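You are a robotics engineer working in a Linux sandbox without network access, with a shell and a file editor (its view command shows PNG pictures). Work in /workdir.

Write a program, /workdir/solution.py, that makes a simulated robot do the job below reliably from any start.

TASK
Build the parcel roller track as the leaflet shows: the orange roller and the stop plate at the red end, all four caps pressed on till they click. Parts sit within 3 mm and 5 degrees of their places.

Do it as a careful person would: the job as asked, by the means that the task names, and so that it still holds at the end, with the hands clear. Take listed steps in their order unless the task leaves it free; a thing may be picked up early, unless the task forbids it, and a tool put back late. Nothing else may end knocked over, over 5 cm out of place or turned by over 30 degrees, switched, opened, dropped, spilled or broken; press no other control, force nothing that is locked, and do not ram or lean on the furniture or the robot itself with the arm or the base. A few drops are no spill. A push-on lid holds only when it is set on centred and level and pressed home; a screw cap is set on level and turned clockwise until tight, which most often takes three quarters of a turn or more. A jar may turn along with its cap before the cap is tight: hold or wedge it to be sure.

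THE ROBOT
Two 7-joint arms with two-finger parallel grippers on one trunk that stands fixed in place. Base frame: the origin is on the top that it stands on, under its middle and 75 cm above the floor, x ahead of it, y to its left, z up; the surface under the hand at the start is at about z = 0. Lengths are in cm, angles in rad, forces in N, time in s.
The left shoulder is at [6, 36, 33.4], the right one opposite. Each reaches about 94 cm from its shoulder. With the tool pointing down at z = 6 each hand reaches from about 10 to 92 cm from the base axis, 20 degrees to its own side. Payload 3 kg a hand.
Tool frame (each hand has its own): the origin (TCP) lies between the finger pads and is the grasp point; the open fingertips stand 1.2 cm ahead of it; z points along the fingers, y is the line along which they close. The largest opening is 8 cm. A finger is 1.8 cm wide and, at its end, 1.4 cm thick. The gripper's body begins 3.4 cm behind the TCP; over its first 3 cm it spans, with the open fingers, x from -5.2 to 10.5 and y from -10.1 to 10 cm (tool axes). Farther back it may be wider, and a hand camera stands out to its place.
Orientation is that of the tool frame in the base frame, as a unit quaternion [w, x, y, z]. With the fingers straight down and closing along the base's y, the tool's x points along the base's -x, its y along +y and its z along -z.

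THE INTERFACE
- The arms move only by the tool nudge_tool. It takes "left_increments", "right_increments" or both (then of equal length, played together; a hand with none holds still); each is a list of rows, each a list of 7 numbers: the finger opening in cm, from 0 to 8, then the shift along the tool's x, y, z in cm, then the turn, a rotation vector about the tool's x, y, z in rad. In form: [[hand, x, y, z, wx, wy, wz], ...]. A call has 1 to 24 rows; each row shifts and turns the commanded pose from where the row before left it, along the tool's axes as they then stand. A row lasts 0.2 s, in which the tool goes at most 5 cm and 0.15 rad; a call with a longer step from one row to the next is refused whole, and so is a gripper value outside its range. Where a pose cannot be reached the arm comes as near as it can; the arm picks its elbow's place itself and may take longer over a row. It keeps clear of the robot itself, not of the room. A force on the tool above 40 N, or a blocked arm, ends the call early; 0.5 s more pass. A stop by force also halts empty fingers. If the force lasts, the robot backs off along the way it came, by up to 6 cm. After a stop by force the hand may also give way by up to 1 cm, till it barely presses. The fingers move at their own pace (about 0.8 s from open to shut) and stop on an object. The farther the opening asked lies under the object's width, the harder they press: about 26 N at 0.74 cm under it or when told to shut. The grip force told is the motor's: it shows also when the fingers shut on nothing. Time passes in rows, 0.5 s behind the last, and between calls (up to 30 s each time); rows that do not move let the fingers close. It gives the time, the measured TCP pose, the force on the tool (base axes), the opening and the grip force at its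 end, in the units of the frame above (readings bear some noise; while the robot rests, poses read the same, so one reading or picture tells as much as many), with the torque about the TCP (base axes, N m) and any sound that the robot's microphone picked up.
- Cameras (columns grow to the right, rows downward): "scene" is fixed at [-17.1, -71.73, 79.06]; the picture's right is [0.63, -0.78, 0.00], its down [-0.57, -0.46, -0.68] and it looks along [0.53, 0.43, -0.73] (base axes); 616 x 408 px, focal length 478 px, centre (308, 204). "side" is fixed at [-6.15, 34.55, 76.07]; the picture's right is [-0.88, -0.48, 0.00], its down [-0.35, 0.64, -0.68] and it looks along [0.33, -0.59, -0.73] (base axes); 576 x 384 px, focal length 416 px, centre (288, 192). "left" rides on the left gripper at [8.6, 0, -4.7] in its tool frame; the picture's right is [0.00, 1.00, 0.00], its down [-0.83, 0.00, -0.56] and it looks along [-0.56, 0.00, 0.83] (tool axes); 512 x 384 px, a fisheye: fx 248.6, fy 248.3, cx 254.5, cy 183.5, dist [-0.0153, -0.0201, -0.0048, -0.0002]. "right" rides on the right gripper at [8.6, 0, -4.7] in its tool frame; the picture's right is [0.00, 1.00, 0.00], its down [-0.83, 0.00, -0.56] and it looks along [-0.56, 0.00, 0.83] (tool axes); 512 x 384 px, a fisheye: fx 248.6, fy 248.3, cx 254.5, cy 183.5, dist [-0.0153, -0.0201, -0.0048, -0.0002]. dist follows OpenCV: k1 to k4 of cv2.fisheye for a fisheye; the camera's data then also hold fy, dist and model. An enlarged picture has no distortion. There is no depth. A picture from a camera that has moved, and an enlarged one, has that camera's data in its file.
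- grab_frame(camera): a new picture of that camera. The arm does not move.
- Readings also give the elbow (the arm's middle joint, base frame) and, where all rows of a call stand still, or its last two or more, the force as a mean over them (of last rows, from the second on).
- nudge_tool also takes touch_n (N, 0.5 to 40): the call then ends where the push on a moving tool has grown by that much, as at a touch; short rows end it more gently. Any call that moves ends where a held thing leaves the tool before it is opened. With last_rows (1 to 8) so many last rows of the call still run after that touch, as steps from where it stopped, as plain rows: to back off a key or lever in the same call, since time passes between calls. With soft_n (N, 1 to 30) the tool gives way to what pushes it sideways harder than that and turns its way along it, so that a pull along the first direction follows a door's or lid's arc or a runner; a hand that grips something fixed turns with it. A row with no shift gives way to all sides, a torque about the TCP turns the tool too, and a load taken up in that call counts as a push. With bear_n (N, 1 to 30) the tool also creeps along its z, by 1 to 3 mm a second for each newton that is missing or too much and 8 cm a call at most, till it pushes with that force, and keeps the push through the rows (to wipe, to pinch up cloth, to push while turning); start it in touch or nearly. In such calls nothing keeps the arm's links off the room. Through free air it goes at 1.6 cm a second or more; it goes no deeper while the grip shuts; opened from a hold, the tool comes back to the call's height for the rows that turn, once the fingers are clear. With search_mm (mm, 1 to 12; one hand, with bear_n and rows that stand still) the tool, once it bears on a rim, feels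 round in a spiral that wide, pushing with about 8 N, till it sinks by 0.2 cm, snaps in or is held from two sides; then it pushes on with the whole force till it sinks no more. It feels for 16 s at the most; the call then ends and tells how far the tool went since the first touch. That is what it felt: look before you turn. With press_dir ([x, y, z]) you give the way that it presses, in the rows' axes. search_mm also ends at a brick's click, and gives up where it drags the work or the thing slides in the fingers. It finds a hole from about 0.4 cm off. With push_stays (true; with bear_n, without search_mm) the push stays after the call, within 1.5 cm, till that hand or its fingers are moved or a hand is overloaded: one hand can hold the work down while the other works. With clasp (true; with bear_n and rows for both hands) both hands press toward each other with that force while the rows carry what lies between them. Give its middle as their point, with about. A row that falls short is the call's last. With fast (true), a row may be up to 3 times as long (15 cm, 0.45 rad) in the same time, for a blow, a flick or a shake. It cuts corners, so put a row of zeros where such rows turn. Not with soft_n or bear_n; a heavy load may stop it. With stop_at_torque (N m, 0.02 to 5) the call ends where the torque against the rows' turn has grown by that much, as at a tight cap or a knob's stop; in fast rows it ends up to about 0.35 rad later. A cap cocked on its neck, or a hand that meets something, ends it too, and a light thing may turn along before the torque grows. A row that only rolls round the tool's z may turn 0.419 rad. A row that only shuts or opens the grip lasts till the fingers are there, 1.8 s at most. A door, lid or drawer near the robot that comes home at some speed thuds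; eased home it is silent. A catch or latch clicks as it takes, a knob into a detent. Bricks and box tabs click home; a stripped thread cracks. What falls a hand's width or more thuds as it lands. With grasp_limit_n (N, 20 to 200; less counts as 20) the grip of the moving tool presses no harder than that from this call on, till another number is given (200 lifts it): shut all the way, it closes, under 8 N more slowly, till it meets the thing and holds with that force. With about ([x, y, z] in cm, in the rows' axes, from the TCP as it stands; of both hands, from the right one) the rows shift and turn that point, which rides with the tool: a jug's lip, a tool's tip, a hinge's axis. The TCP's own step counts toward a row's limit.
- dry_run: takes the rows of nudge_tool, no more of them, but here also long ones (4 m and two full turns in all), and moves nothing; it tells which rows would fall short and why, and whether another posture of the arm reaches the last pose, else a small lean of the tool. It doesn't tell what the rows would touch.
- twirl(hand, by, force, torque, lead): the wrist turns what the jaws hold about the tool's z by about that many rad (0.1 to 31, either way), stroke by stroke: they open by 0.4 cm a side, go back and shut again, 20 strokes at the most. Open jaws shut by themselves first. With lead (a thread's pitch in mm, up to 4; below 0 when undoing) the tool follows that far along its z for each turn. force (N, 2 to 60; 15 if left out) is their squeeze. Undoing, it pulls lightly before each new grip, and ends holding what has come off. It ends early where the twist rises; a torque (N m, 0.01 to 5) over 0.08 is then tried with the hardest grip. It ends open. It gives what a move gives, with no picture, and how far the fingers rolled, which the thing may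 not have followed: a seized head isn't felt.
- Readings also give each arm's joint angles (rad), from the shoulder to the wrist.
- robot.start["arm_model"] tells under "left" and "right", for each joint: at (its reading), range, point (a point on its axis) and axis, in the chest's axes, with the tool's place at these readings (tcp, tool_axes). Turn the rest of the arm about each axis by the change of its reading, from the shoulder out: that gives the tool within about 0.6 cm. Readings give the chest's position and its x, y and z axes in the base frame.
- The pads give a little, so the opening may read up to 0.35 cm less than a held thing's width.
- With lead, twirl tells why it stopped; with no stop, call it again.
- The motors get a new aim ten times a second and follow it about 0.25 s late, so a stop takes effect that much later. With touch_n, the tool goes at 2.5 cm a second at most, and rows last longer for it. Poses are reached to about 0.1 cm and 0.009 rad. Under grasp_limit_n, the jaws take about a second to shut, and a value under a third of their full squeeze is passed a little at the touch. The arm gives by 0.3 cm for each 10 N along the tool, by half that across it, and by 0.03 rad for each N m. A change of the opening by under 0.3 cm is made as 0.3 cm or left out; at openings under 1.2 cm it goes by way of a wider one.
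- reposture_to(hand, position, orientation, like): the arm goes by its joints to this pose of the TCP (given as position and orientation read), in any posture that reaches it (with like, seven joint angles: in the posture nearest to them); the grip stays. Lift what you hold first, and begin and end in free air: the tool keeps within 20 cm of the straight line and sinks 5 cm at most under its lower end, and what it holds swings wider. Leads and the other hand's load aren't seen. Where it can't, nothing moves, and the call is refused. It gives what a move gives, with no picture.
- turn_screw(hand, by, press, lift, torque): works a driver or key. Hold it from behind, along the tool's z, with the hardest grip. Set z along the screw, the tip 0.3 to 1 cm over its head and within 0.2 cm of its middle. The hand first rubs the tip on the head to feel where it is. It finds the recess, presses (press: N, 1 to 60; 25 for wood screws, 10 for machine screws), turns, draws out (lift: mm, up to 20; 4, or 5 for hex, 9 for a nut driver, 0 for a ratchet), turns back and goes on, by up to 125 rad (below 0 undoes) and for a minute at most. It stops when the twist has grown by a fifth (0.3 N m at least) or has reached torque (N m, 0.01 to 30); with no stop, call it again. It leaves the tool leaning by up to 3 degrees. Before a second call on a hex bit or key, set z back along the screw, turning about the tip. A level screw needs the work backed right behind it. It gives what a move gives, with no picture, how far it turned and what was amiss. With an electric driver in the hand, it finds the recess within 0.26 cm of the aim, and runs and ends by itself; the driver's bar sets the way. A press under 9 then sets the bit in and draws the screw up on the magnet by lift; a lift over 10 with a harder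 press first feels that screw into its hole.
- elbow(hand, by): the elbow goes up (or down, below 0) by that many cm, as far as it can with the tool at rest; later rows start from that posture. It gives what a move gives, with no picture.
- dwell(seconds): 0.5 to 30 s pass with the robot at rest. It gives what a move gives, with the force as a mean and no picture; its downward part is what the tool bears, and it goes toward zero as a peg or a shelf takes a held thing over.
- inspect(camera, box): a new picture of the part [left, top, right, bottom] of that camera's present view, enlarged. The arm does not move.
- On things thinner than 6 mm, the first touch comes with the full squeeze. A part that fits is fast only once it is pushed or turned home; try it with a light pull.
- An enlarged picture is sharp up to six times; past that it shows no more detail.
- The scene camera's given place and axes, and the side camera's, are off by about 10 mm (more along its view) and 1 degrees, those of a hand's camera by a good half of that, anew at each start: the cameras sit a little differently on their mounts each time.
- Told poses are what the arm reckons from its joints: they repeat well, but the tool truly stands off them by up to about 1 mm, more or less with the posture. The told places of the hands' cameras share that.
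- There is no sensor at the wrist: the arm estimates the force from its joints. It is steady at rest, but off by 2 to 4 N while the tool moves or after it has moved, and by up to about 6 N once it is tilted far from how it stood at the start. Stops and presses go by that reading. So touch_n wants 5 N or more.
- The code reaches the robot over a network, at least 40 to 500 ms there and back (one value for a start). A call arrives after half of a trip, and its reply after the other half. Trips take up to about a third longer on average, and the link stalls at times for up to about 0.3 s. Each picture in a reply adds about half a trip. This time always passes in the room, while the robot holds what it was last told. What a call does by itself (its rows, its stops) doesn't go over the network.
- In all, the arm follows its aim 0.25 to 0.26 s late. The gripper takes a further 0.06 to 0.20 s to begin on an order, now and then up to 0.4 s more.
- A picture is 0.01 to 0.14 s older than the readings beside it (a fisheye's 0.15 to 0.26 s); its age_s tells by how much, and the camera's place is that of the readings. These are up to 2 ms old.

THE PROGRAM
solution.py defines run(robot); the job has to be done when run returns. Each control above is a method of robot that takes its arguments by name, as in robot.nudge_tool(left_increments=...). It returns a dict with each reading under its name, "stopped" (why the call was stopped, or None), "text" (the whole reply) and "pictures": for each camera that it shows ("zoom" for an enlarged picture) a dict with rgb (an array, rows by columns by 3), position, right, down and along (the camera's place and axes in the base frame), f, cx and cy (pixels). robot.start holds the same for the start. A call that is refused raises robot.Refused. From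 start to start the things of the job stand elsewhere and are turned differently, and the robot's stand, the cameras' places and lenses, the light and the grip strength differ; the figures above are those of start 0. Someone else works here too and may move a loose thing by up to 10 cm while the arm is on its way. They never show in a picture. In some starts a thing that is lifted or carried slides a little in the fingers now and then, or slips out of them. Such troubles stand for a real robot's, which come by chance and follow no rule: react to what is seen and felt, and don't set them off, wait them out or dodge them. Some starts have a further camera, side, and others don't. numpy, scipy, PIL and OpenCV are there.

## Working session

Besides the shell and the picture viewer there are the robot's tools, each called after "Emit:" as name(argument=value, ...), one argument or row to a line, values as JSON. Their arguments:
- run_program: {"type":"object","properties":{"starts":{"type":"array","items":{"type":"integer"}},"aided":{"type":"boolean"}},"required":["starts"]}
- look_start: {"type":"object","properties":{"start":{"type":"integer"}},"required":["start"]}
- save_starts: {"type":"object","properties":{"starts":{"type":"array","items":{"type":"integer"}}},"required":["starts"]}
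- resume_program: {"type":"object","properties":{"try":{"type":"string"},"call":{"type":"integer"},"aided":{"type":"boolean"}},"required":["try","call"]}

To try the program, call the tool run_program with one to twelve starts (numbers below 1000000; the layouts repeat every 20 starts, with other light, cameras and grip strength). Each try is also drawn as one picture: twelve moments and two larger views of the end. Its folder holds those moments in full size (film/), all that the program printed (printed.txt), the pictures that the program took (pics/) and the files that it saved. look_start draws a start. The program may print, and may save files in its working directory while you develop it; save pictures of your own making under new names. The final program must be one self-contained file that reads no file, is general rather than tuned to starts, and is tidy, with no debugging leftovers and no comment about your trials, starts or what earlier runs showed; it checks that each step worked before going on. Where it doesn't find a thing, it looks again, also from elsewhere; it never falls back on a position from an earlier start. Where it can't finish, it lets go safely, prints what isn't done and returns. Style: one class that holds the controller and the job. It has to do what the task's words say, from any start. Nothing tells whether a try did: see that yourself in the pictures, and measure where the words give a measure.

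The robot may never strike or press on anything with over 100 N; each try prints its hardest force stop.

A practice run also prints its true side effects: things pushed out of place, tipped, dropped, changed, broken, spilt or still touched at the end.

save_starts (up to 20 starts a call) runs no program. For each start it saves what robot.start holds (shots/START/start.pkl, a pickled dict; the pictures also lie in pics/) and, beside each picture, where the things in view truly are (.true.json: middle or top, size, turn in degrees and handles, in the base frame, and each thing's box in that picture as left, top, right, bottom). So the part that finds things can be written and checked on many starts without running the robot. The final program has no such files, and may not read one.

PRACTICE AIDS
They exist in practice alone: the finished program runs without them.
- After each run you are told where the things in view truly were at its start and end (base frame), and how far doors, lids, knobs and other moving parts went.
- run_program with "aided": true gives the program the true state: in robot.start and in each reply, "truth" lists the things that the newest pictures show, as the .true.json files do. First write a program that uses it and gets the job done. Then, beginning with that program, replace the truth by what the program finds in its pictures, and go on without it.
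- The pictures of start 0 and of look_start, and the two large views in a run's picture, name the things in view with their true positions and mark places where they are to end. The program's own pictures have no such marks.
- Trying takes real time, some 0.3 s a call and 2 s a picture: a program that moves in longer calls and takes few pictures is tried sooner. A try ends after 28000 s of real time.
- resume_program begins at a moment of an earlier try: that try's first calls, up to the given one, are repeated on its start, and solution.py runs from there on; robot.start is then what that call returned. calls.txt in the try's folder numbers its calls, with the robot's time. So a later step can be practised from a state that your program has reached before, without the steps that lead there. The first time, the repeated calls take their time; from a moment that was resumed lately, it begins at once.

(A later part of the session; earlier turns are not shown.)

```bash
cd /workdir && ls && wc -l src/*.py && cat src/d_job.py | head -420
```

```text
ba1.py
cal.pkl
cal0.npy
cal0.pkl
cal6.pkl
cal_s0.pkl
fd2.py
fd3.py
fitdim.py
kin.py
lg.sh
lib0.py
lib1.py
m1.py
m2.py
m3.py
m4.py
main.py
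mk.sh
mont.py
o1.txt
o2.txt
ob.py
off.py
old
pics
pr.sh
rp.py
runs
shots
solution.py
src
start0
t.py
t1.py
t2.py
t3.py
t4.py
t5.py
t6.py
t7.py
tfind.py
v
vt.py
  344 src/a_geo.py
  231 src/b_vis.py
  151 src/c_find.py
  743 src/d_job.py
   84 src/z_dev.py
 1553 total


# -------------------------------------------------------------------------------- the job

WIDE = (96, 0, 416, 320)            # parts of a hand camera's view to enlarge
AHEAD = (96, 0, 416, 160)
SURVEY_POSES = [hand_pose((36, y, 26), 0, 34) for y in (-24, 4, -52)]
OUTER_POSES = [hand_pose((x, y, 30), yaw, 34) for x, y, yaw in
               ((46, 18, 0), (26, 12, 60), (22, -12, 70), (26, -66, -45), (46, -68, 0))]
# Yaw, pitch and roll of the right hand, and the camera's place measured from the bed's middle.
CALIBRATION_VIEWS = [(0, 34, 0, (3.4, 0, 25.6)), (0, 45, 18, (3.4, -3, 22.6)),
                     (30, 20, -20, (0.4, 9, 26.6)), (95, 34, 0, (2.4, 2, 25.6)),
                     (100, 58, 0, (0.4, 10, 22.6)), (70, 30, 22, (8.4, 0, 24.6))]
MEETING_PLACES = (33, 2, 20), (30, 0, 27)
PARKED_JOINTS = [-0.9, -0.5, 0.0, 2.3, 0.0, 1.2, -0.1]
WALL_AT = 64.0
BOARD_TOP = 0.6
JAW_ROOMS = 1.1, 0.5                # openings beyond a part's width when taking it
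LET_GO = 0.5                        # and the least when letting go of it
REST = np.zeros(6)                  # a step that does not move


class TrackBuilder:
    """Moves the robot, keeps track of where everything is, and does the leaflet's steps."""

    def __init__(self, robot):
        self.robot, self.reading = robot, robot.start
        self.arms = self.right, self.left = self.make_arm("right", 1), self.make_arm("left", -1)
        self.arm = self.right           # the one that is at work
        self.sounds, self.at_rest = [], True
        self.bed = self.leaflet = None
        self.frame = None               # the bed's pose as the working hand last saw it
        self.parts, self.steps, self.free_spots = [], [], []
        columns = [post(arm.shoulder[0] - 1, arm.shoulder[1], [(0, 7.5), (40, 7.5)], sides=12)
                   for arm in self.arms]
        self.room = [thing(make_shape([solid], spacing=3), np.eye(4)) for solid in (
            *columns, post(0, 0, [(0, 5.5), (40, 5.5)], sides=12),
            box((WALL_AT, WALL_AT + 20), (-100, 100), (0, 80)))]

    def make_arm(self, side, mirror):
        start = self.robot.start
        arm = Record(
            side=side, mirror=mirror, jaws=8.0, white=None,
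            shoulder=np.add(start["chest position"], start["arm_model"][side]["point"][1]),
            park=hand_pose((28, -66 * mirror, 36), -45 * mirror, 15),
            offset=np.eye(4),           # makes the poses of both arms agree
            mount=np.eye(4),            # how the camera sits off its told place
            aside=0.0,                  # how far the fingers stand off the tool, along its y
            held=None, planned=None,    # the part in the fingers and the grip chosen for it
            grip=None)                  # the part's pose in the tool frame
        arm.fisheye = make_view(start["pictures"][side], arm, self.pose_of(arm), 8.0)
        arm.camera = inverse(self.pose_of(arm)) @ arm.fisheye.told
        return arm

    # ---- the arms

    def pose_of(self, arm):
        pose = shift(*self.reading[arm.side + "_position"])
        quaternion = np.roll(self.reading[arm.side + "_orientation"], -1)
        pose[:3, :3] = Rotation.from_quat(quaternion).as_matrix()
        return arm.offset @ pose

    @property
    def hand(self):
        return self.pose_of(self.arm)

    @property
    def opening(self):
        return self.reading[self.arm.side + "_opening"]

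    @property
    def held(self):
        return self.arm.held

    def other(self, arm):
        return self.left if arm is self.right else self.right

    def take_reading(self, reply):
        self.reading = reply
        for line in reply["text"].splitlines():
            if line.startswith("heard"):
                self.sounds += re.findall("snap|click|pop", line)
        for arm in self.arms:
            if arm.held is not None:
                arm.held.pose = self.pose_of(arm) @ arm.grip

    def nudge(self, steps, **options):
        """Plays the steps; tells whether all of them ran."""
        self.at_rest = False
        for first in range(0, len(steps), 24):
            self.take_reading(self.robot.nudge_tool(**rows(self.arm, steps[first:first + 24]), **options))
            if self.reading["stopped"] or "out of reach" in self.reading["text"]:
                return False
        return True

    def move(self, *legs, **options):
        """Goes along straight legs, each a pose and a pace in cm per row, and comes to rest."""
        poses = [self.hand]
        for goal, pace in legs:
            start = poses[-1]
            distance, angle = gap(start, goal)
            count = int(np.ceil(max(distance / pace, angle / min(0.13, 0.05 * pace), 1)))
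            poses += [blend(start, goal, k / count) for k in range(1, count + 1)]
        return self.nudge(steps_along(poses) + [REST], **options)

    def set_jaws(self, opening):
        self.arm.jaws = min(8.0, max(0.0, opening))
        self.nudge([REST])

    def in_reach(self, poses, other_poses=()):
        """Whether the working hand can go through its poses, and then the other through its own."""
        steps = steps_along([self.hand, *poses])
        trial = rows(self.arm, steps + [REST] * len(other_poses))
        if len(other_poses):
            other = self.other(self.arm)
            trial.update(rows(other, [REST] * len(steps) + steps_along([self.pose_of(other), *other_poses])))
        try:
            return "every row is in reach" in self.robot.dry_run(**trial)["text"]
        except self.robot.Refused:
            return False

    def obstacles(self, without=None, floor=BOARD_TOP):
        level = floor - BOARD_TOP - BED_THICKNESS
        ground = [thing(GROUND, self.bed.pose @ shift(z=level))] if self.bed is not None else []
        return self.visible_things(without) + ground + self.room

    def routes(self, arm, start, goal, load=None, grip=None, avoid=()):
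        """Ways from one pose to another over the top of the track, the best first."""
        def movers(hand):
            carried = [thing(load.shape, hand @ grip)] if load is not None else []
            return whole_hand(hand, arm.jaws if load is None else 2.0) + carried

        def aloft(hand):
            return raised(hand, max(0.0, BOARD_TOP + 8.8 - min(map(lowest, movers(hand)))))

        obstacles = self.obstacles(load) + list(avoid)
        first, last = aloft(start), aloft(goal)
        found = []
        for out, up in ((0, 0), (4, 0), (8, 0), (-5, 0), (0, 6), (5, 6), (-5, 8)):
            way = [first]
            for share in (0.25, 0.5, 0.75):
                point = place_of(first) * (1 - share) + place_of(last) * share + (out, 0, up)
                angles = hand_angles(arm, first) * (1 - share) + hand_angles(arm, last) * share
                way.append(aloft(hand_pose(point, *angles)))
            way.append(last)
            checks = [blend(a, b, share) for a, b in zip(way, way[1:]) for share in (0.5, 1)][:-1]
            cost = 0.15 * (abs(out) + up) + max(strain(arm, hand) for hand in checks)
            if found and cost > min(known for known, _ in found) + 1:
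                continue
            cost += max(crowding(movers(hand), obstacles, 1.2, 0.3) for hand in checks)
            if cost < BLOCKED:
                found.append((cost, way + [goal]))
        return [way for _, way in sorted(found, key=lambda pair: pair[0])]

    def travel(self, goal):
        """Goes to a pose in free air."""
        arm, other = self.arm, self.other(self.arm)
        avoid = whole_hand(self.pose_of(other), self.reading[other.side + "_opening"])
        for way in self.routes(arm, self.hand, goal, arm.held, arm.grip, avoid)[:3]:
            if self.in_reach(way):
                pace = 4.0 if arm.held is None else 3.0
                legs = [(way[0], 2.0)] + [(pose, pace) for pose in way[1:-1]] + [(goal, 2.0)]
                if not self.move(*legs):
                    raise RuntimeError("the arm was stopped on its way")
                return
        raise RuntimeError("there is no free way")

    def park(self):
        """Takes the working arm aside, and brings its elbow back up if that has wandered."""
        side = self.arm.side
        if gap(self.hand, self.arm.park)[0] > 1:
            self.travel(self.arm.park)
        if abs(self.reading[side + "_joint angles"][2]) > 0.9:
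            with suppress(self.robot.Refused):
                self.take_reading(self.robot.reposture_to(
                    hand=side, position=self.reading[side + "_position"],
                    orientation=self.reading[side + "_orientation"], like=PARKED_JOINTS))

    def use(self, arm):
        if arm is not self.arm:
            self.park()
            self.arm = arm

    # ---- the eyes

    def look(self, window=None):
        if not self.at_rest:
            self.take_reading(self.robot.dwell(seconds=0.5))
            self.at_rest = True
        side = self.arm.side
        if window is None:
            picture = self.robot.grab_frame(camera=side)["pictures"][side]
        else:
            picture = self.robot.inspect(camera=side, box=list(window))["pictures"]["zoom"]
        view = make_view(picture, self.arm, self.hand, self.opening)
        self.arm.white = view.white
        return view

    def close_up(self, points):
        """An enlarged picture of the given points."""
        fisheye, camera = self.arm.fisheye, self.hand @ self.arm.camera @ self.arm.mount
        pixels = project(fisheye, points, camera)
        local = apply(inverse(camera), points)
        beyond = max(0.0, (-local[:, 1] / local[:, 2]).max() - 0.8)     # over the upper border
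        low, high = pixels.min(axis=0) - 14, pixels.max(axis=0) + 14
        middle, half = (low + high) / 2, np.maximum((high - low) / 2, 42)
        half[0] = min(160, max(half[0], 170 * beyond))
        size = np.array(fisheye.rgb.shape[1::-1])
        low = np.clip(middle - half, 0, size - 8)
        high = np.clip(np.minimum(middle + half, high + 20), low + 8, size)
        return self.look(map(int, [*low, *high]))

    def viewpoint(self, camera, yaw, pitch=34, roll=0):
        """The pose of the hand that puts its camera at a place."""
        return hand_pose(camera, yaw, pitch, roll) @ shift(*-place_of(self.arm.camera))

    def visible_things(self, *without):
        known = [self.bed, self.leaflet, *self.parts]
        return [item for item in known if item is not None and not among(item, without)]

    def find_bed(self):
        """The rough pose of the bed, with its red end."""
        for pose in SURVEY_POSES + OUTER_POSES:
            self.travel(pose)
            view = self.look()
            guesses = [place @ flip @ shift(z=BED_THICKNESS / 2) for flip in END_FOR_END
                       for place in block_places([view], BED.colour, BED.block, BOARD_TOP, [], 2)]
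            fits = [fit([view], [thing(BED.shape, guess)], [], (0.8, 0.8, 0.5, 0.015, 0.015, 0.04))
                    for guess in guesses]
            fits = [found for found in fits if found.support > 0.7]
            if fits:
                rough = max(fits, key=lambda found: found.merit).pose
                return shift(*rough[:2, 3], BOARD_TOP + BED_THICKNESS) @ turn("z", heading(rough))
        raise RuntimeError("the bed was not found")

    def calibrate_on(self, bed):
        """Calibrates the working hand's camera; returns the bed's exact pose and the views."""
        arm, views = self.arm, []
        goals = [self.viewpoint(place_of(bed) + camera, arm.mirror * yaw, pitch, arm.mirror * roll)
                 for yaw, pitch, roll, camera in CALIBRATION_VIEWS]
        self.travel(goals[0])
        for goal in goals:
            if self.in_reach([goal]) and self.move((goal, 4.0)):
                views.append(self.look((96, 24, 416, 344)))
        for spread in ((1, 1, 0.6, 0.015, 0.015, 0.03), (0.1, 0.1, 0.1, 0.003, 0.003, 0.003)):
            fits = [(view, fit([view], [thing(BED.shape, bed)], [], spread)) for view in views]
            fits = [(view, found.matches) for view, found in fits if found.support > 0.6]
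            if len(fits) < 4:
                raise RuntimeError("a hand camera could not be calibrated")
            arm.mount, bed = calibrate(*zip(*fits), bed)
            for view in views:
                view.pose = view.told @ arm.mount
        return bed, views

    def set_up(self):
        """Finds the bed, calibrates both hands on it, and finds the parts."""
        self.move((raised(self.hand, 5), 4.0), (self.right.park, 4.0))
        self.arm = self.left
        self.move((hand_pose((42, 20, 36)), 4.0), (self.left.park, 4.0))
        self.use(self.right)
        bed, views = self.calibrate_on(self.find_bed())
        self.bed = thing(BED.shape, bed)
        self.steps = steps_of_leaflet(np.sign(apply(inverse(bed), self.right.shoulder)[1]))
        self.survey(views)
        self.use(self.left)
        self.left.offset = shift(*(place_of(bed) - place_of(self.calibrate_on(bed)[0])))

    def built(self):
        return [step.part for step in self.steps if step.part is not None]

    def loose(self, part_kind):
        return [part for part in self.parts if part.kind is part_kind and not among(part, self.built())]

    def missing(self, part_kind):
        return sum(step.kind is part_kind for step in self.steps) - \
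            sum(part.kind is part_kind for part in self.parts)

    def has_room(self, part):
        """Whether a part can be where it seems to be."""
        return lowest(part) > -0.45 and all(clearance(part, other, 0) > -0.35 for other in self.visible_things())

    def find_leaflet(self, views):
        for place in block_places(views, LEAFLET.colour, LEAFLET.block, 0.0, [self.bed], 2):
            foot = place @ turn("z", 180 * (place[:2, 1] @ place[:2, 3] < 0)) @ shift(y=-2.5)
            found = fit(best_views(views, place_of(foot), 4), [thing(LEAFLET.shape, foot)],
                        [self.bed], (0.8, 0.8, 0.1, 0.01, 0.01, 0.04))
            if found.support > 0.7:
                self.leaflet = thing(LEAFLET.shape, found.pose)
                return

    def find_upright(self, views, part_kind):
        """Adds the parts of one kind that plainly stand upright on the board."""
        others = self.visible_things()
        floor = self.bed.pose[2, 3] - BED_THICKNESS + 0.1
        fits = []
        for place in block_places(views, part_kind.colour, part_kind.block, floor, others,
                                  self.missing(part_kind) + 2):
            near = best_views(views, place_of(place), 4)
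            found = max((fit(near, [thing(part_kind.shape, place @ way)], others,
                             (0.4, 0.4, 0.25, 0.003, 0.003, 0.04))
                         for way in (END_FOR_END if part_kind is RAMP else SAME)),
                        key=lambda found: found.support)
            if found.support > 0.6 and abs(found.pose[2, 3] - place[2, 3]) < 0.45:
                fits.append(found)
        for found in sorted(fits, key=lambda found: -found.support):
            part = thing(part_kind.shape, found.pose, kind=part_kind)
            if self.missing(part_kind) and self.has_room(part):
                self.parts.append(part)

    def survey(self, views=()):
        """Looks over the board and finds all loose parts anew."""
        self.use(self.right)
        views = list(views)
        for pose in sorted(SURVEY_POSES, key=lambda pose: pose[1, 3], reverse=self.hand[1, 3] > -24):
            self.travel(pose)
            views.append(self.look())
        self.parts = self.built()
        self.find_leaflet(views)
        for part_kind in KINDS:
            if self.missing(part_kind):
                self.find_upright(views, part_kind)

    def locate_track(self, views, guides):
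        """Checks where the track is; returns the bed's pose as the bed and the guides show it."""
        track = [self.bed, *self.built()]
        others = self.visible_things(*track)
        still, moved = (fit(views[:1], track, others, (size, size, 0.02, 3e-4, 3e-4, size / 20))
                        for size in (0.08, 0.6))
        if max(still.support, moved.support) < 0.5:
            raise RuntimeError("the track is not where it was")
        found = moved if moved.support > still.support + 0.05 else still
        if misfit(BED, found.pose, self.bed.pose).max() > 0.2:
            for item in track:
                item.pose = found.move @ item.pose
        body = [self.bed, *guides]
        found = fit(views, body, self.visible_things(*body), (0.07, 0.07, 0.02, 3e-4, 3e-4, 0.003))
        return found.pose if found.support > 0.5 else self.bed.pose

    def locate_held(self):
        """Measures how the held part lies in the fingers; returns the views that it took."""
        arm, part = self.arm, self.held
        views = [self.look(AHEAD if part.kind in LONG else WIDE)]
        if self.opening < 0.3:
            raise RuntimeError("the part slipped out of the fingers")
        others = self.visible_things(part)
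        nominal = inverse(arm.planned.hold)
        pads = self.hand @ shift(z=PAD_MIDDLE) @ turn("y", -arm.planned.pitch)
        grips, lean = [arm.grip], 0.001     # the pads line up with all but the ramp
        if part.kind is RAMP:
            grips, lean = [arm.grip, inverse(arm.planned.take)], 0.08
        found = None
        for wide, grip in product((0.5, 1, 3), grips):
            spread = np.array([0.25, 0.06, 0.25, lean, 0.05, 0.006]) * wide
            other = fit(views, [thing(part.shape, self.hand @ grip)], others, spread, pads)
            if found is None or other.merit > found.merit + 0.04 * abs(found.merit) + 2:
                found = other
        if found.support < 0.6:
            raise RuntimeError("the part is not seen in the fingers")
        seen = apply(found.pose, found.matches.points)
        ahead = project(views[0], seen)[:, 1]
        ends = [ahead < ahead.min() + 60, ahead > ahead.max() - 60]
        views += [self.close_up(seen[end]) for end in ([slice(None)] if part.kind is CAP else ends)]
        fine = fit(views, [thing(part.shape, found.pose)], others,
                   (0.1, 0.04, 0.1, lean / 5, 0.02, 0.004), pads)
        change = step_of(inverse(self.hand @ nominal) @ (fine if fine.support > 0.55 else found).pose)
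        change[3:] *= part.kind.turns_that_show
        arm.grip = nominal @ motion(change)
        part.pose = self.hand @ arm.grip
        return views

    def fingers_at(self, hand):
        """Where the fingers truly are: they are centred on what they hold."""
        return hand @ shift(y=apply(self.arm.grip @ self.arm.planned.hold, (0, 0, PAD_MIDDLE))[1])

    # ---- choosing an arm and a grip

    def ways_to_take(self, arm, parts, grip):
        ways = []
        for part in parts:
            obstacles = self.obstacles(floor=0.0 if lowest(part) < BOARD_TOP / 2 else BOARD_TOP)
            for twin in part.kind.twins:
                hand = part.pose @ twin @ grip.take
                cost = strain(arm, hand) + 3 * abs(hand[2, 1])
                for room in JAW_ROOMS if cost < 8 and hand[2, 2] < -0.4 else ():
                    crowded = crowding(whole_hand(hand, grip.width + room), obstacles)
                    if crowded < BLOCKED:
                        ways.append(Record(cost=cost + crowded, part=part, twin=twin, hand=hand,
                                           opening=grip.width + room))
                        break
                    cost += 1
        return sorted(ways, key=lambda way: way.cost)[:3]

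    def ways_to_put(self, arm, parts, goals, grip):
        part_kind, ways = parts[0].kind, []
        obstacles = self.obstacles(parts[0] if len(parts) == 1 else None)
        for goal, twin in product(goals, part_kind.twins):
            hand = goal @ twin @ grip.hold
            cost = strain(arm, hand) + strain(arm, raised(hand, part_kind.entry)) + 3 * abs(hand[2, 1])
            heights = {0, part_kind.drop * self.on_track(goal)}
            for height in sorted(heights) if cost < 12 and hand[2, 2] < -0.4 else ():
                crowded = crowding(whole_hand(raised(hand, height), grip.width + LET_GO), obstacles)
                if crowded < BLOCKED:
                    ways.append(Record(cost=cost + crowded, pose=goal @ twin, hand=raised(hand, height)))
                    break
                cost += 2
        return sorted(ways, key=lambda way: way.cost)[:4]

    def plans(self, parts, goals, grips):
        """Ways to take one of the parts and put it at one of the goals, the best first."""
        found = []
        for arm, grip in product(self.arms, grips):
            takes = self.ways_to_take(arm, parts, grip)
            for take, put in product(takes, self.ways_to_put(arm, parts, goals, grip) if takes else ()):
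                cost = grip.cost + take.cost + put.cost + 1.0 * (arm is not self.arm)
                found.append(Record(cost=cost, arm=arm, grip=grip, take=take, put=put, handover=None))
        return sorted(found, key=lambda plan: plan.cost)

    def way_through(self, plan, goal):
        """The poses through which the working hand takes the part and carries it to a goal."""
        take = plan.take.hand
```

```bash
cd /workdir && tail -60 runs/021_start0/log.txt | cut -c1-260
```

```text
  #1 3s R[28.00 -66.01 35.97][-45 15 0] F[-1 0 -1] op8.01 J[-0.5 -0.4 -0.4 2.4 -0.2 1.4 0.0] 
  #2 8s L[27.94 66.05 35.99][45 15 0] F[-1 2 0] op8.01 J[-0.1 -0.6 -0.7 2.4 -0.3 1.5 0.2] 
  #4 11s R[36.07 -24.05 25.96][-0 34 0] F[0 -1 -0] op8.01 J[0.1 -0.2 0.2 2.5 0.2 1.5 0.2] 
  #8 16s R[30.85 -23.87 18.25][-0 34 0] F[1 1 0] op8.01 J[0.1 -0.2 0.2 2.7 0.2 1.2 0.2] 
  #10 17s R[30.86 -23.86 18.26][0 34 -0] F[1 0 0] op8.01 J[0.1 -0.2 0.2 2.7 0.2 1.2 0.2] 
  #14 20s R[29.34 -25.28 14.71][0 45 18] F[1 -0 1] op8.01 J[0.1 -0.1 0.1 2.7 0.4 1.2 -0.0] 
  #18 24s R[29.80 -12.94 20.88][30 20 -20] F[0 -0 -0] op8.01 J[0.4 -0.2 0.5 2.6 -0.1 1.2 0.3] 
  #22 28s R[24.88 -17.57 18.23][95 34 -0] F[-1 -1 -1] op8.01 J[0.5 -0.4 0.5 2.8 -0.2 1.1 -0.5] 
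  #26 31s R[23.23 -13.42 14.16][100 58 0] F[-0 -1 -1] op8.01 J[0.6 0.2 0.6 2.5 -0.5 1.5 -0.1] 
  #30 35s R[31.39 -18.34 17.97][70 30 22] F[-1 -1 -1] op8.01 J[0.2 -0.1 0.4 2.5 0.1 1.3 -0.6] 
calibrate_on 0.95/414 0.96/428 0.96/422 0.97/431 0.92/402 0.96/420[23.58 -24.08 1.42] y-90.1 t0.2 mount[-0.309 0.293 0.461 -0.008 0.004 0.005] 
  #34 41s R[35.90 3.95 25.96][0 34 0] F[-0 0 -0] op8.01 J[0.4 0.2 0.4 2.0 0.3 1.4 0.7] 
  #38 45s R[35.89 -23.97 26.09][0 34 -0] F[0 0 -1] op8.01 J[0.1 -0.2 0.2 2.5 0.2 1.5 0.2] 
  #42 50s R[35.89 -52.00 25.98][-0 34 0] F[0 1 1] op8.01 J[-0.2 -0.2 -0.2 2.4 -0.2 1.5 -0.3] 
survey leaflet [45.64 -24.02 0.45] y-90.6 t0.6; stop plate[40.33 -13.64 3.94] y90.0 t0.4; ramp[39.12 -33.10 2.29] y-90.3 t0.0; guide bar[29.80 6.30 1.75] y-0.1 t0.3; guide bar[29.79 11.44 1.77] y-0.0 t0.1; rail[29.84 -4.09 2.06] y-0.2 t0.1; rail[29.81 1.06 2.1
  #46 61s R[28.07 -66.04 36.09][-45 15 0] F[0 0 -0] op8.01 J[-0.5 -0.4 -0.4 2.4 -0.2 1.4 0.0] 
  #48 67s L[31.33 -20.37 19.15][2 33 0] F[1 4 0] op8.01 J[0.8 0.5 0.2 1.7 0.4 1.3 0.9] 
  #49 68s L[31.46 -24.09 18.39][-0 34 -0] F[-0 2 1] op8.01 J[0.9 0.7 0.2 1.5 0.4 1.3 0.9] 
  #51 69s L[31.47 -24.13 18.25][-0 34 -0] F[-1 2 0] op8.01 J[0.9 0.7 0.2 1.5 0.4 1.3 0.9] 
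  #55 72s L[29.97 -28.56 14.65][0 46 -18] F[-1 3 2] op8.01 J[0.8 0.8 0.3 1.6 0.7 1.1 0.7] 
  #59 76s L[30.45 -17.02 20.85][-30 20 20] F[-0 2 -0] op8.01 J[1.0 0.5 0.2 1.6 -0.2 1.5 0.7] 
  #62 dry left hand would fall short: row 1 (row 1: the arm would meet the other arm; short by 2.6 cm and 0.262 rad; no clear posture reaches the last pose from here; it does with the tool turned by [-0.349, 0.332, 0.209] rad about the base axes)
  #63 dry left hand would fall short: row 1 (row 1: the arm would meet the other arm; short by 3.2 cm and 0.401 rad; no clear posture reaches the last pose from here; it does with the tool turned by [-0.524, 0.087, 0.0] rad about the base axes)
  #64 dry left hand would fall short: row 1 (row 1: the arm is stretched; short by 1.3 cm and 0.07 rad; no clear posture reaches the last pose from here; it does with the tool turned by [-0.192, -0.489, -0.07] rad about the base axes)
!! calibrate_on #64 a hand camera could not be calibrated 0.95/420 0.95/421 0.89/382
Not done: a hand camera could not be calibrated ['rail', 'rail', 'orange roller', 'blue roller', 'blue roller', 'blue roller', 'blue roller', 'ramp', 'stop plate', 'guide bar', 'guide bar', 'cap', 'cap', 'cap', 'cap']
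cpu 11 real 84
```

```bash
cd /workdir && sed -n 420,760p src/d_job.py
```

```text
        take = plan.take.hand
        there = self.routes(self.arm, self.hand, raised(take, 6))
        on = self.routes(self.arm, take, goal, plan.take.part, inverse(plan.take.twin @ plan.grip.hold))
        return [*there[0], take, *on[0]] if there and on else None

    def workable_plan(self, parts, goals, grips):
        """The best plan for which an arm has a free way."""
        refused = []
        for plan in self.plans(parts, goals, grips):
            take, put = plan.take.hand, plan.put.hand
            if len(refused) > 16:
                break
            if any(arm is plan.arm and np.less(gap(hand, other), (0.4, 0.04)).all()
                   for hand in (take, put) for arm, other in refused):
                continue
            self.use(plan.arm)
            way = self.way_through(plan, raised(put, plan.take.part.kind.entry + 1.3))
            if way and self.in_reach([*way, put]):
                return plan
            refused.append((plan.arm, put if way and self.in_reach(way[:7]) else take))
        return None

    def spots_for(self, parts):
        """Lists of poses, one for each free spot, in which a part may be set down."""
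        part_kind = parts[0].kind
        others = self.visible_things(parts[0] if len(parts) == 1 else None)
        ways = [turn("z", angle) @ rest for angle in ((0,) if part_kind in LONG else (0, 90, 180, 270))
                for rest in part_kind.rests[:2 if part_kind is CAP else 1]]
        for spot in self.free_spots:
            poses = [raised(spot @ way, -lowest(thing(part_kind.shape, way))) for way in ways]
            poses = [pose for pose in poses
                     if crowding([thing(part_kind.shape, pose)], others, 2.0, 1.0) < BLOCKED]
            if poses:
                yield poses

    def plan_regrip(self, parts, goal):
        """A plan that sets a part down where it can be taken as its seat needs it."""
        part_kind = parts[0].kind
        for poses in self.spots_for(parts):
            poses = [pose for pose in poses if self.plans([thing(part_kind.shape, pose, kind=part_kind)],
                                                         [goal], part_kind.grips)]
            grips = part_kind.grips + part_kind.spare_grips
            plan = self.workable_plan(parts, poses, grips) if poses else None
            if plan is not None:
                return plan
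        return None

    def on_track(self, pose):
        return depth_in(BED.shape.bounds, apply(inverse(self.bed.pose), [place_of(pose)]))[0] < 1

    # ---- handling a part

    def close_on(self, part, grip):
        self.set_jaws(0)
        if not -0.45 < self.opening - grip.width < (0.7 if part.kind is RAMP else 0.3):
            raise RuntimeError("the fingers did not close on the part")
        arm = self.arm
        arm.held, arm.planned, arm.grip = part, grip, shift(y=arm.aside) @ inverse(grip.hold)

    def pick(self, plan):
        """Takes the part after a last look at it; tells whether the plan still held."""
        part, twin, grip = plan.take.part, plan.take.twin, plan.grip
        self.arm.jaws = plan.take.opening
        self.travel(raised(plan.take.hand, 6))
        view = self.look(AHEAD if part.kind in LONG else WIDE)
        found = fit([view], [part], self.visible_things(part), (0.3, 0.3, 0.06, 0.003, 0.003, 0.02))
        if found.support < 0.6:
            raise RuntimeError("the part is no longer where it was")
        change = step_of(inverse(part.pose) @ found.pose)
        change[3:] *= part.kind.turns_that_show
        part.pose = part.pose @ motion(change)
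        if np.linalg.norm(change[:3]) > 0.6:
            return False
        take = part.pose @ twin @ grip.take @ shift(y=-self.arm.aside)
        self.move((raised(take, 3.5), 1.5))
        if not self.move((raised(take, 1), 0.5), (take, 0.3), touch_n=8) and gap(self.hand, take)[0] > 0.3:
            raise RuntimeError("the hand met something on its way down")
        part.origin = part.pose @ twin
        self.close_on(part, grip)
        if not self.move((raised(self.hand, 2.5), 0.6)):
            raise RuntimeError("the part could not be lifted")
        return True

    def hand_for(self, seat, height):
        """The pose of the hand that holds the part at a height over its seat."""
        return self.frame @ shift(z=height) @ seat @ inverse(self.arm.grip)

    def ends_over(self, seat):
        """How high the two ends of the held part are over their places."""
        ends = np.outer((-1, 1), (self.held.kind.block[0] / 2, 0, 0))
        return apply(inverse(self.frame) @ self.held.pose, ends)[:, 2] - apply(seat, ends)[:, 2]

    def height_over(self, seat):
        return self.ends_over(seat).mean()

    def release_height(self, seat, most):
        """How far over its seat the held part must stay for the fingers to keep clear."""
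        obstacles, opening = self.obstacles(self.held), self.arm.planned.width + LET_GO - 0.1
        for height in np.arange(0, most + 0.05, 0.1):
            if crowding(whole_hand(self.fingers_at(self.hand_for(seat, height)), opening), obstacles) < BLOCKED:
                return height
        raise RuntimeError("the part lies badly in the fingers")

    def align(self, seat, height):
        """Brings the held part exactly over its seat."""
        for _ in range(5):
            if not self.move((self.hand_for(seat, height), 0.6)):
                raise RuntimeError("the part could not be brought over its seat")
            off = misfit(self.held.kind, self.held.pose, self.frame @ shift(z=height) @ seat)
            if max(off[:2]) < 0.07 and off[2] < 0.2:
                return

    def lower(self, seat, *legs, touch=8):
        """Lowers the held part toward its seat; each leg is a height over it and a pace."""
        return self.move(*[(self.hand_for(seat, height), pace) for height, pace in legs], touch_n=touch)

    def thread(self, seat):
        """Slides the aligned rail or bar down its pins; tells whether both pins went in."""
        entry = self.held.kind.entry
        self.lower(seat, (entry - 1.1, 0.15), touch=12)
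        self.locate_held()
        if self.ends_over(seat).max() > entry - 0.6:
            return False
        for touch in (9, 12, 15):
            legs = [(0.6, 0.4)] * int(self.height_over(seat) > 1) + [(-0.1, 0.15)]
            if self.lower(seat, *legs, touch=touch) or self.height_over(seat) < 0.6:
                break
            self.locate_held()
        return True

    def slot_in(self, seat):
        """Lowers the aligned part into its slots; tells whether it got there."""
        entry = self.held.kind.entry
        stop = self.release_height(seat, entry - 0.3)
        self.lower(seat, (max(stop, 0.5), 0.3), (stop or -0.15, 0.15))
        self.locate_held()
        return self.ends_over(seat).max() < min(stop + 0.4, entry - 0.15)

    def bear_down(self, force, **options):
        down = self.hand[:3, :3].T @ -self.frame[:3, 2]
        self.nudge([REST] * 4, bear_n=force, press_dir=list(map(float, down)), **options)

    def clicked(self):
        return bool(self.sounds) and self.sounds[-1] != "pop"

    def put_on_pin(self, seat):
        """Sets the held cap on its pin and presses, if the fingers have room to follow it."""
        self.sounds.clear()
        stop = self.release_height(seat, 0.7)
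        self.lower(seat, (stop, 0.2), touch=6)
        for force in (14, 22):
            if self.clicked() or (stop > 0 and self.height_over(seat) < stop + 0.2):
                break
            self.bear_down(force, search_mm=3)
            if self.height_over(seat) > 0.8:
                return False
        return self.clicked() or self.height_over(seat) < stop + 0.3

    def press_from_above(self, part_kind, goal):
        """Presses on a part in its seat with the shut finger tips; tells how high it stands."""
        self.set_jaws(0)
        slope = self.hand[2, 0]
        tip = np.array([-0.9 * np.sign(slope) * (abs(slope) > 0.1), self.arm.aside, FINGER_TIP])
        top = apply(goal, part_kind.top)
        contact = shift(*(top - apply(self.hand, tip))) @ self.hand
        self.move((raised(contact, 3.5), 1.5))
        self.move((raised(contact, 0.8), 0.3), (raised(contact, -0.6), 0.15), touch_n=7)
        for force in (18, 26, 34) if part_kind is CAP else ():
            if not self.clicked():
                self.bear_down(force)
        height = apply(self.hand, tip)[2] - top[2]
        self.move((raised(self.hand, 2), 0.8), (raised(self.hand, 4), 2.0))
        return height

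    def let_go(self):
        """Opens as far as there is room, and lifts the hand away."""
        fingers, obstacles = self.fingers_at(self.hand), self.obstacles(self.held, floor=-9)
        rooms = [room for room in (1.5, 1.0) if all(
            crowding(gripper(raised(fingers, height), self.opening + room), obstacles, 0.5, 0.3) < BLOCKED
            for height in (0, 2, 4))]
        self.arm.held = None
        self.set_jaws(self.opening + max(rooms, default=LET_GO))
        self.move((raised(self.hand, 2.5), 0.8), (raised(self.hand, 5), 2.0))

    def beside(self, pose, distance):
        """The pose shifted along its fingers' line, first toward the middle of the track."""
        inward = np.sign(pose[:3, 1] @ (place_of(self.bed.pose) - place_of(pose))) or 1.0
        way = np.r_[pose[:2, 1], 0] * inward * distance
        return [shift(*way) @ pose, shift(*-way) @ pose]

    def seated(self, part, goal):
        """Looks from two places whether a part sits in its seat, and feels for it if in doubt."""
        window = AHEAD if part.kind in LONG else WIDE
        views, start = [self.look(window)], self.hand
        for pose in self.beside(raised(start, 2), 7):
            if crowding(whole_hand(pose, self.arm.jaws), self.obstacles()) < BLOCKED and self.in_reach([pose]):
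                self.move((pose, 3.0))
                views.append(self.look(window))
                break
        others = self.visible_things(part)
        home, astray = (fit(views, [thing(part.shape, goal)], others, np.repeat(sizes, 3))
                        for sizes in ((0.05, 0.004), (0.5, 0.07)))
        found = astray if astray.merit > home.merit + 0.08 * abs(home.merit) + 3 else home
        if found.support > 0.7 and misfit(part.kind, found.pose, goal).max() < 0.3:
            return True
        self.move((start, 3.0))
        return abs(self.press_from_above(part.kind, goal)) < 0.3

    def lookout(self, over):
        """A pose near the one over a seat from which the held part does not hide the pin."""
        if self.held.kind is CAP:
            return shift(*-1.8 * over[:2, 0] / np.linalg.norm(over[:2, 0])) @ over
        return self.beside(over, 2.2)[0] if self.held.kind in LONG else over

    def place(self, plan, step):
        """Carries the held part to its seat and leaves it there."""
        part, long = self.held, self.held.kind in LONG
        insert = self.put_on_pin if part.kind is CAP else self.thread if long else self.slot_in
        guides = [item for item in self.built() if item.kind is RAIL and insert == self.slot_in]
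        seat = inverse(self.bed.pose) @ plan.put.pose
        over = part.kind.entry + 1.3
        # Rails and bars go a little outward, to leave more room between them.
        seat_aimed_at = shift(y=0.06 * np.sign(seat[1, 3]) * long) @ seat
        self.travel(self.lookout(raised(plan.put.pose @ self.arm.planned.hold, over)))
        lengthwise = 0.0
        for sideways in (0, 0, 0.1, -0.1, 0, 0.2, -0.2):
            views = self.locate_held()
            if part.kind is CAP:
                views.append(self.close_up(apply(self.bed.pose @ seat, [(0, 0, -0.8), (0, 0, 0.4)])))
            self.frame = self.locate_track(views, guides)
            aim = seat_aimed_at @ shift(lengthwise, sideways)
            self.align(aim, part.kind.entry + 0.45)
            if insert(aim):
                break
            rear, front = self.ends_over(aim)
            if guides and abs(front - rear) > 0.2:      # the higher end has caught on a rail
                lengthwise += 0.12 * np.sign(rear - front)
            elif not guides and sideways:
                lengthwise = -lengthwise or 0.12
            self.move((self.hand_for(aim, over), 0.4))
            if part.kind is CAP:
                self.move((self.lookout(self.hand), 1.0))
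        else:
            raise RuntimeError("the part does not go into its seat")
        if part.kind is not RAMP:
            self.arm.aside += 0.4 * ((inverse(self.hand) @ self.fingers_at(self.hand))[1, 3] - self.arm.aside)
        self.let_go()
        part.pose = goal = self.frame @ seat
        if part.kind is CAP and not self.clicked():
            self.press_from_above(CAP, goal)
        if not self.seated(part, goal) or (part.kind is CAP and not self.clicked()):
            raise RuntimeError("the part is not in its seat")
        step.part, part.pose = part, self.bed.pose @ seat

    def set_down(self, pose):
        """Leaves the held part at a pose outside the track."""
        part, self.frame = self.held, np.eye(4)
        self.travel(self.hand_for(pose, 4))
        with suppress(RuntimeError):
            self.locate_held()
        self.align(pose, 2)
        self.lower(pose, (0.5, 0.3), (-0.2, 0.15), touch=6)
        self.let_go()
        part.pose = pose

    def recover(self):
        """Empties the hands after a mishap, and lifts the working one clear."""
        for arm in self.arms:
            if arm.held is not None:
                self.use(arm)
                self.set_jaws(0)
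                if self.opening > 0.3:
                    self.set_down(arm.held.origin)
                arm.held = None
        if self.arm.jaws == 0:
            self.set_jaws(self.opening + LET_GO)
        self.move((raised(self.hand, 4), 1.0))

    # ---- the steps

    def do_step(self, step):
        for _ in range(8):
            if abs(self.reading[self.arm.side + "_joint angles"][2]) > 1.2:
                self.park()
            parts = self.loose(step.kind)
            parts = [part for part in parts if self.on_track(part.pose)] or parts
            if not parts:
                self.survey()
                continue
            goal = self.bed.pose @ step.seat
            direct = self.workable_plan(parts, [goal], step.kind.grips)
            plan = direct or self.plan_regrip(parts, goal)
            if plan is None:
                raise RuntimeError("no way to take the part")
            try:
                if not self.pick(plan):
                    continue
                if step.kind in LONG:
                    origin = self.held.origin
                    level = self.bed.pose[2, 3] - BED_THICKNESS
                    self.free_spots.append(shift(*origin[:2, 3], level) @ turn("z", heading(origin)))
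                if direct:
                    self.place(plan, step)
                    return
                self.set_down(plan.put.pose)
            except RuntimeError as trouble:
                print(f"{step.kind.name}: {trouble}")
                self.recover()
                self.survey()
        raise RuntimeError("the part was not found")

    def build(self):
        try:
            self.set_up()
            for step in self.steps:
                self.do_step(step)
            self.park()
            print("The track is built.")
        except RuntimeError as trouble:
            print("Not done:", trouble, [step.kind.name for step in self.steps if step.part is None])


def run(robot):
    TrackBuilder(robot).build()
```

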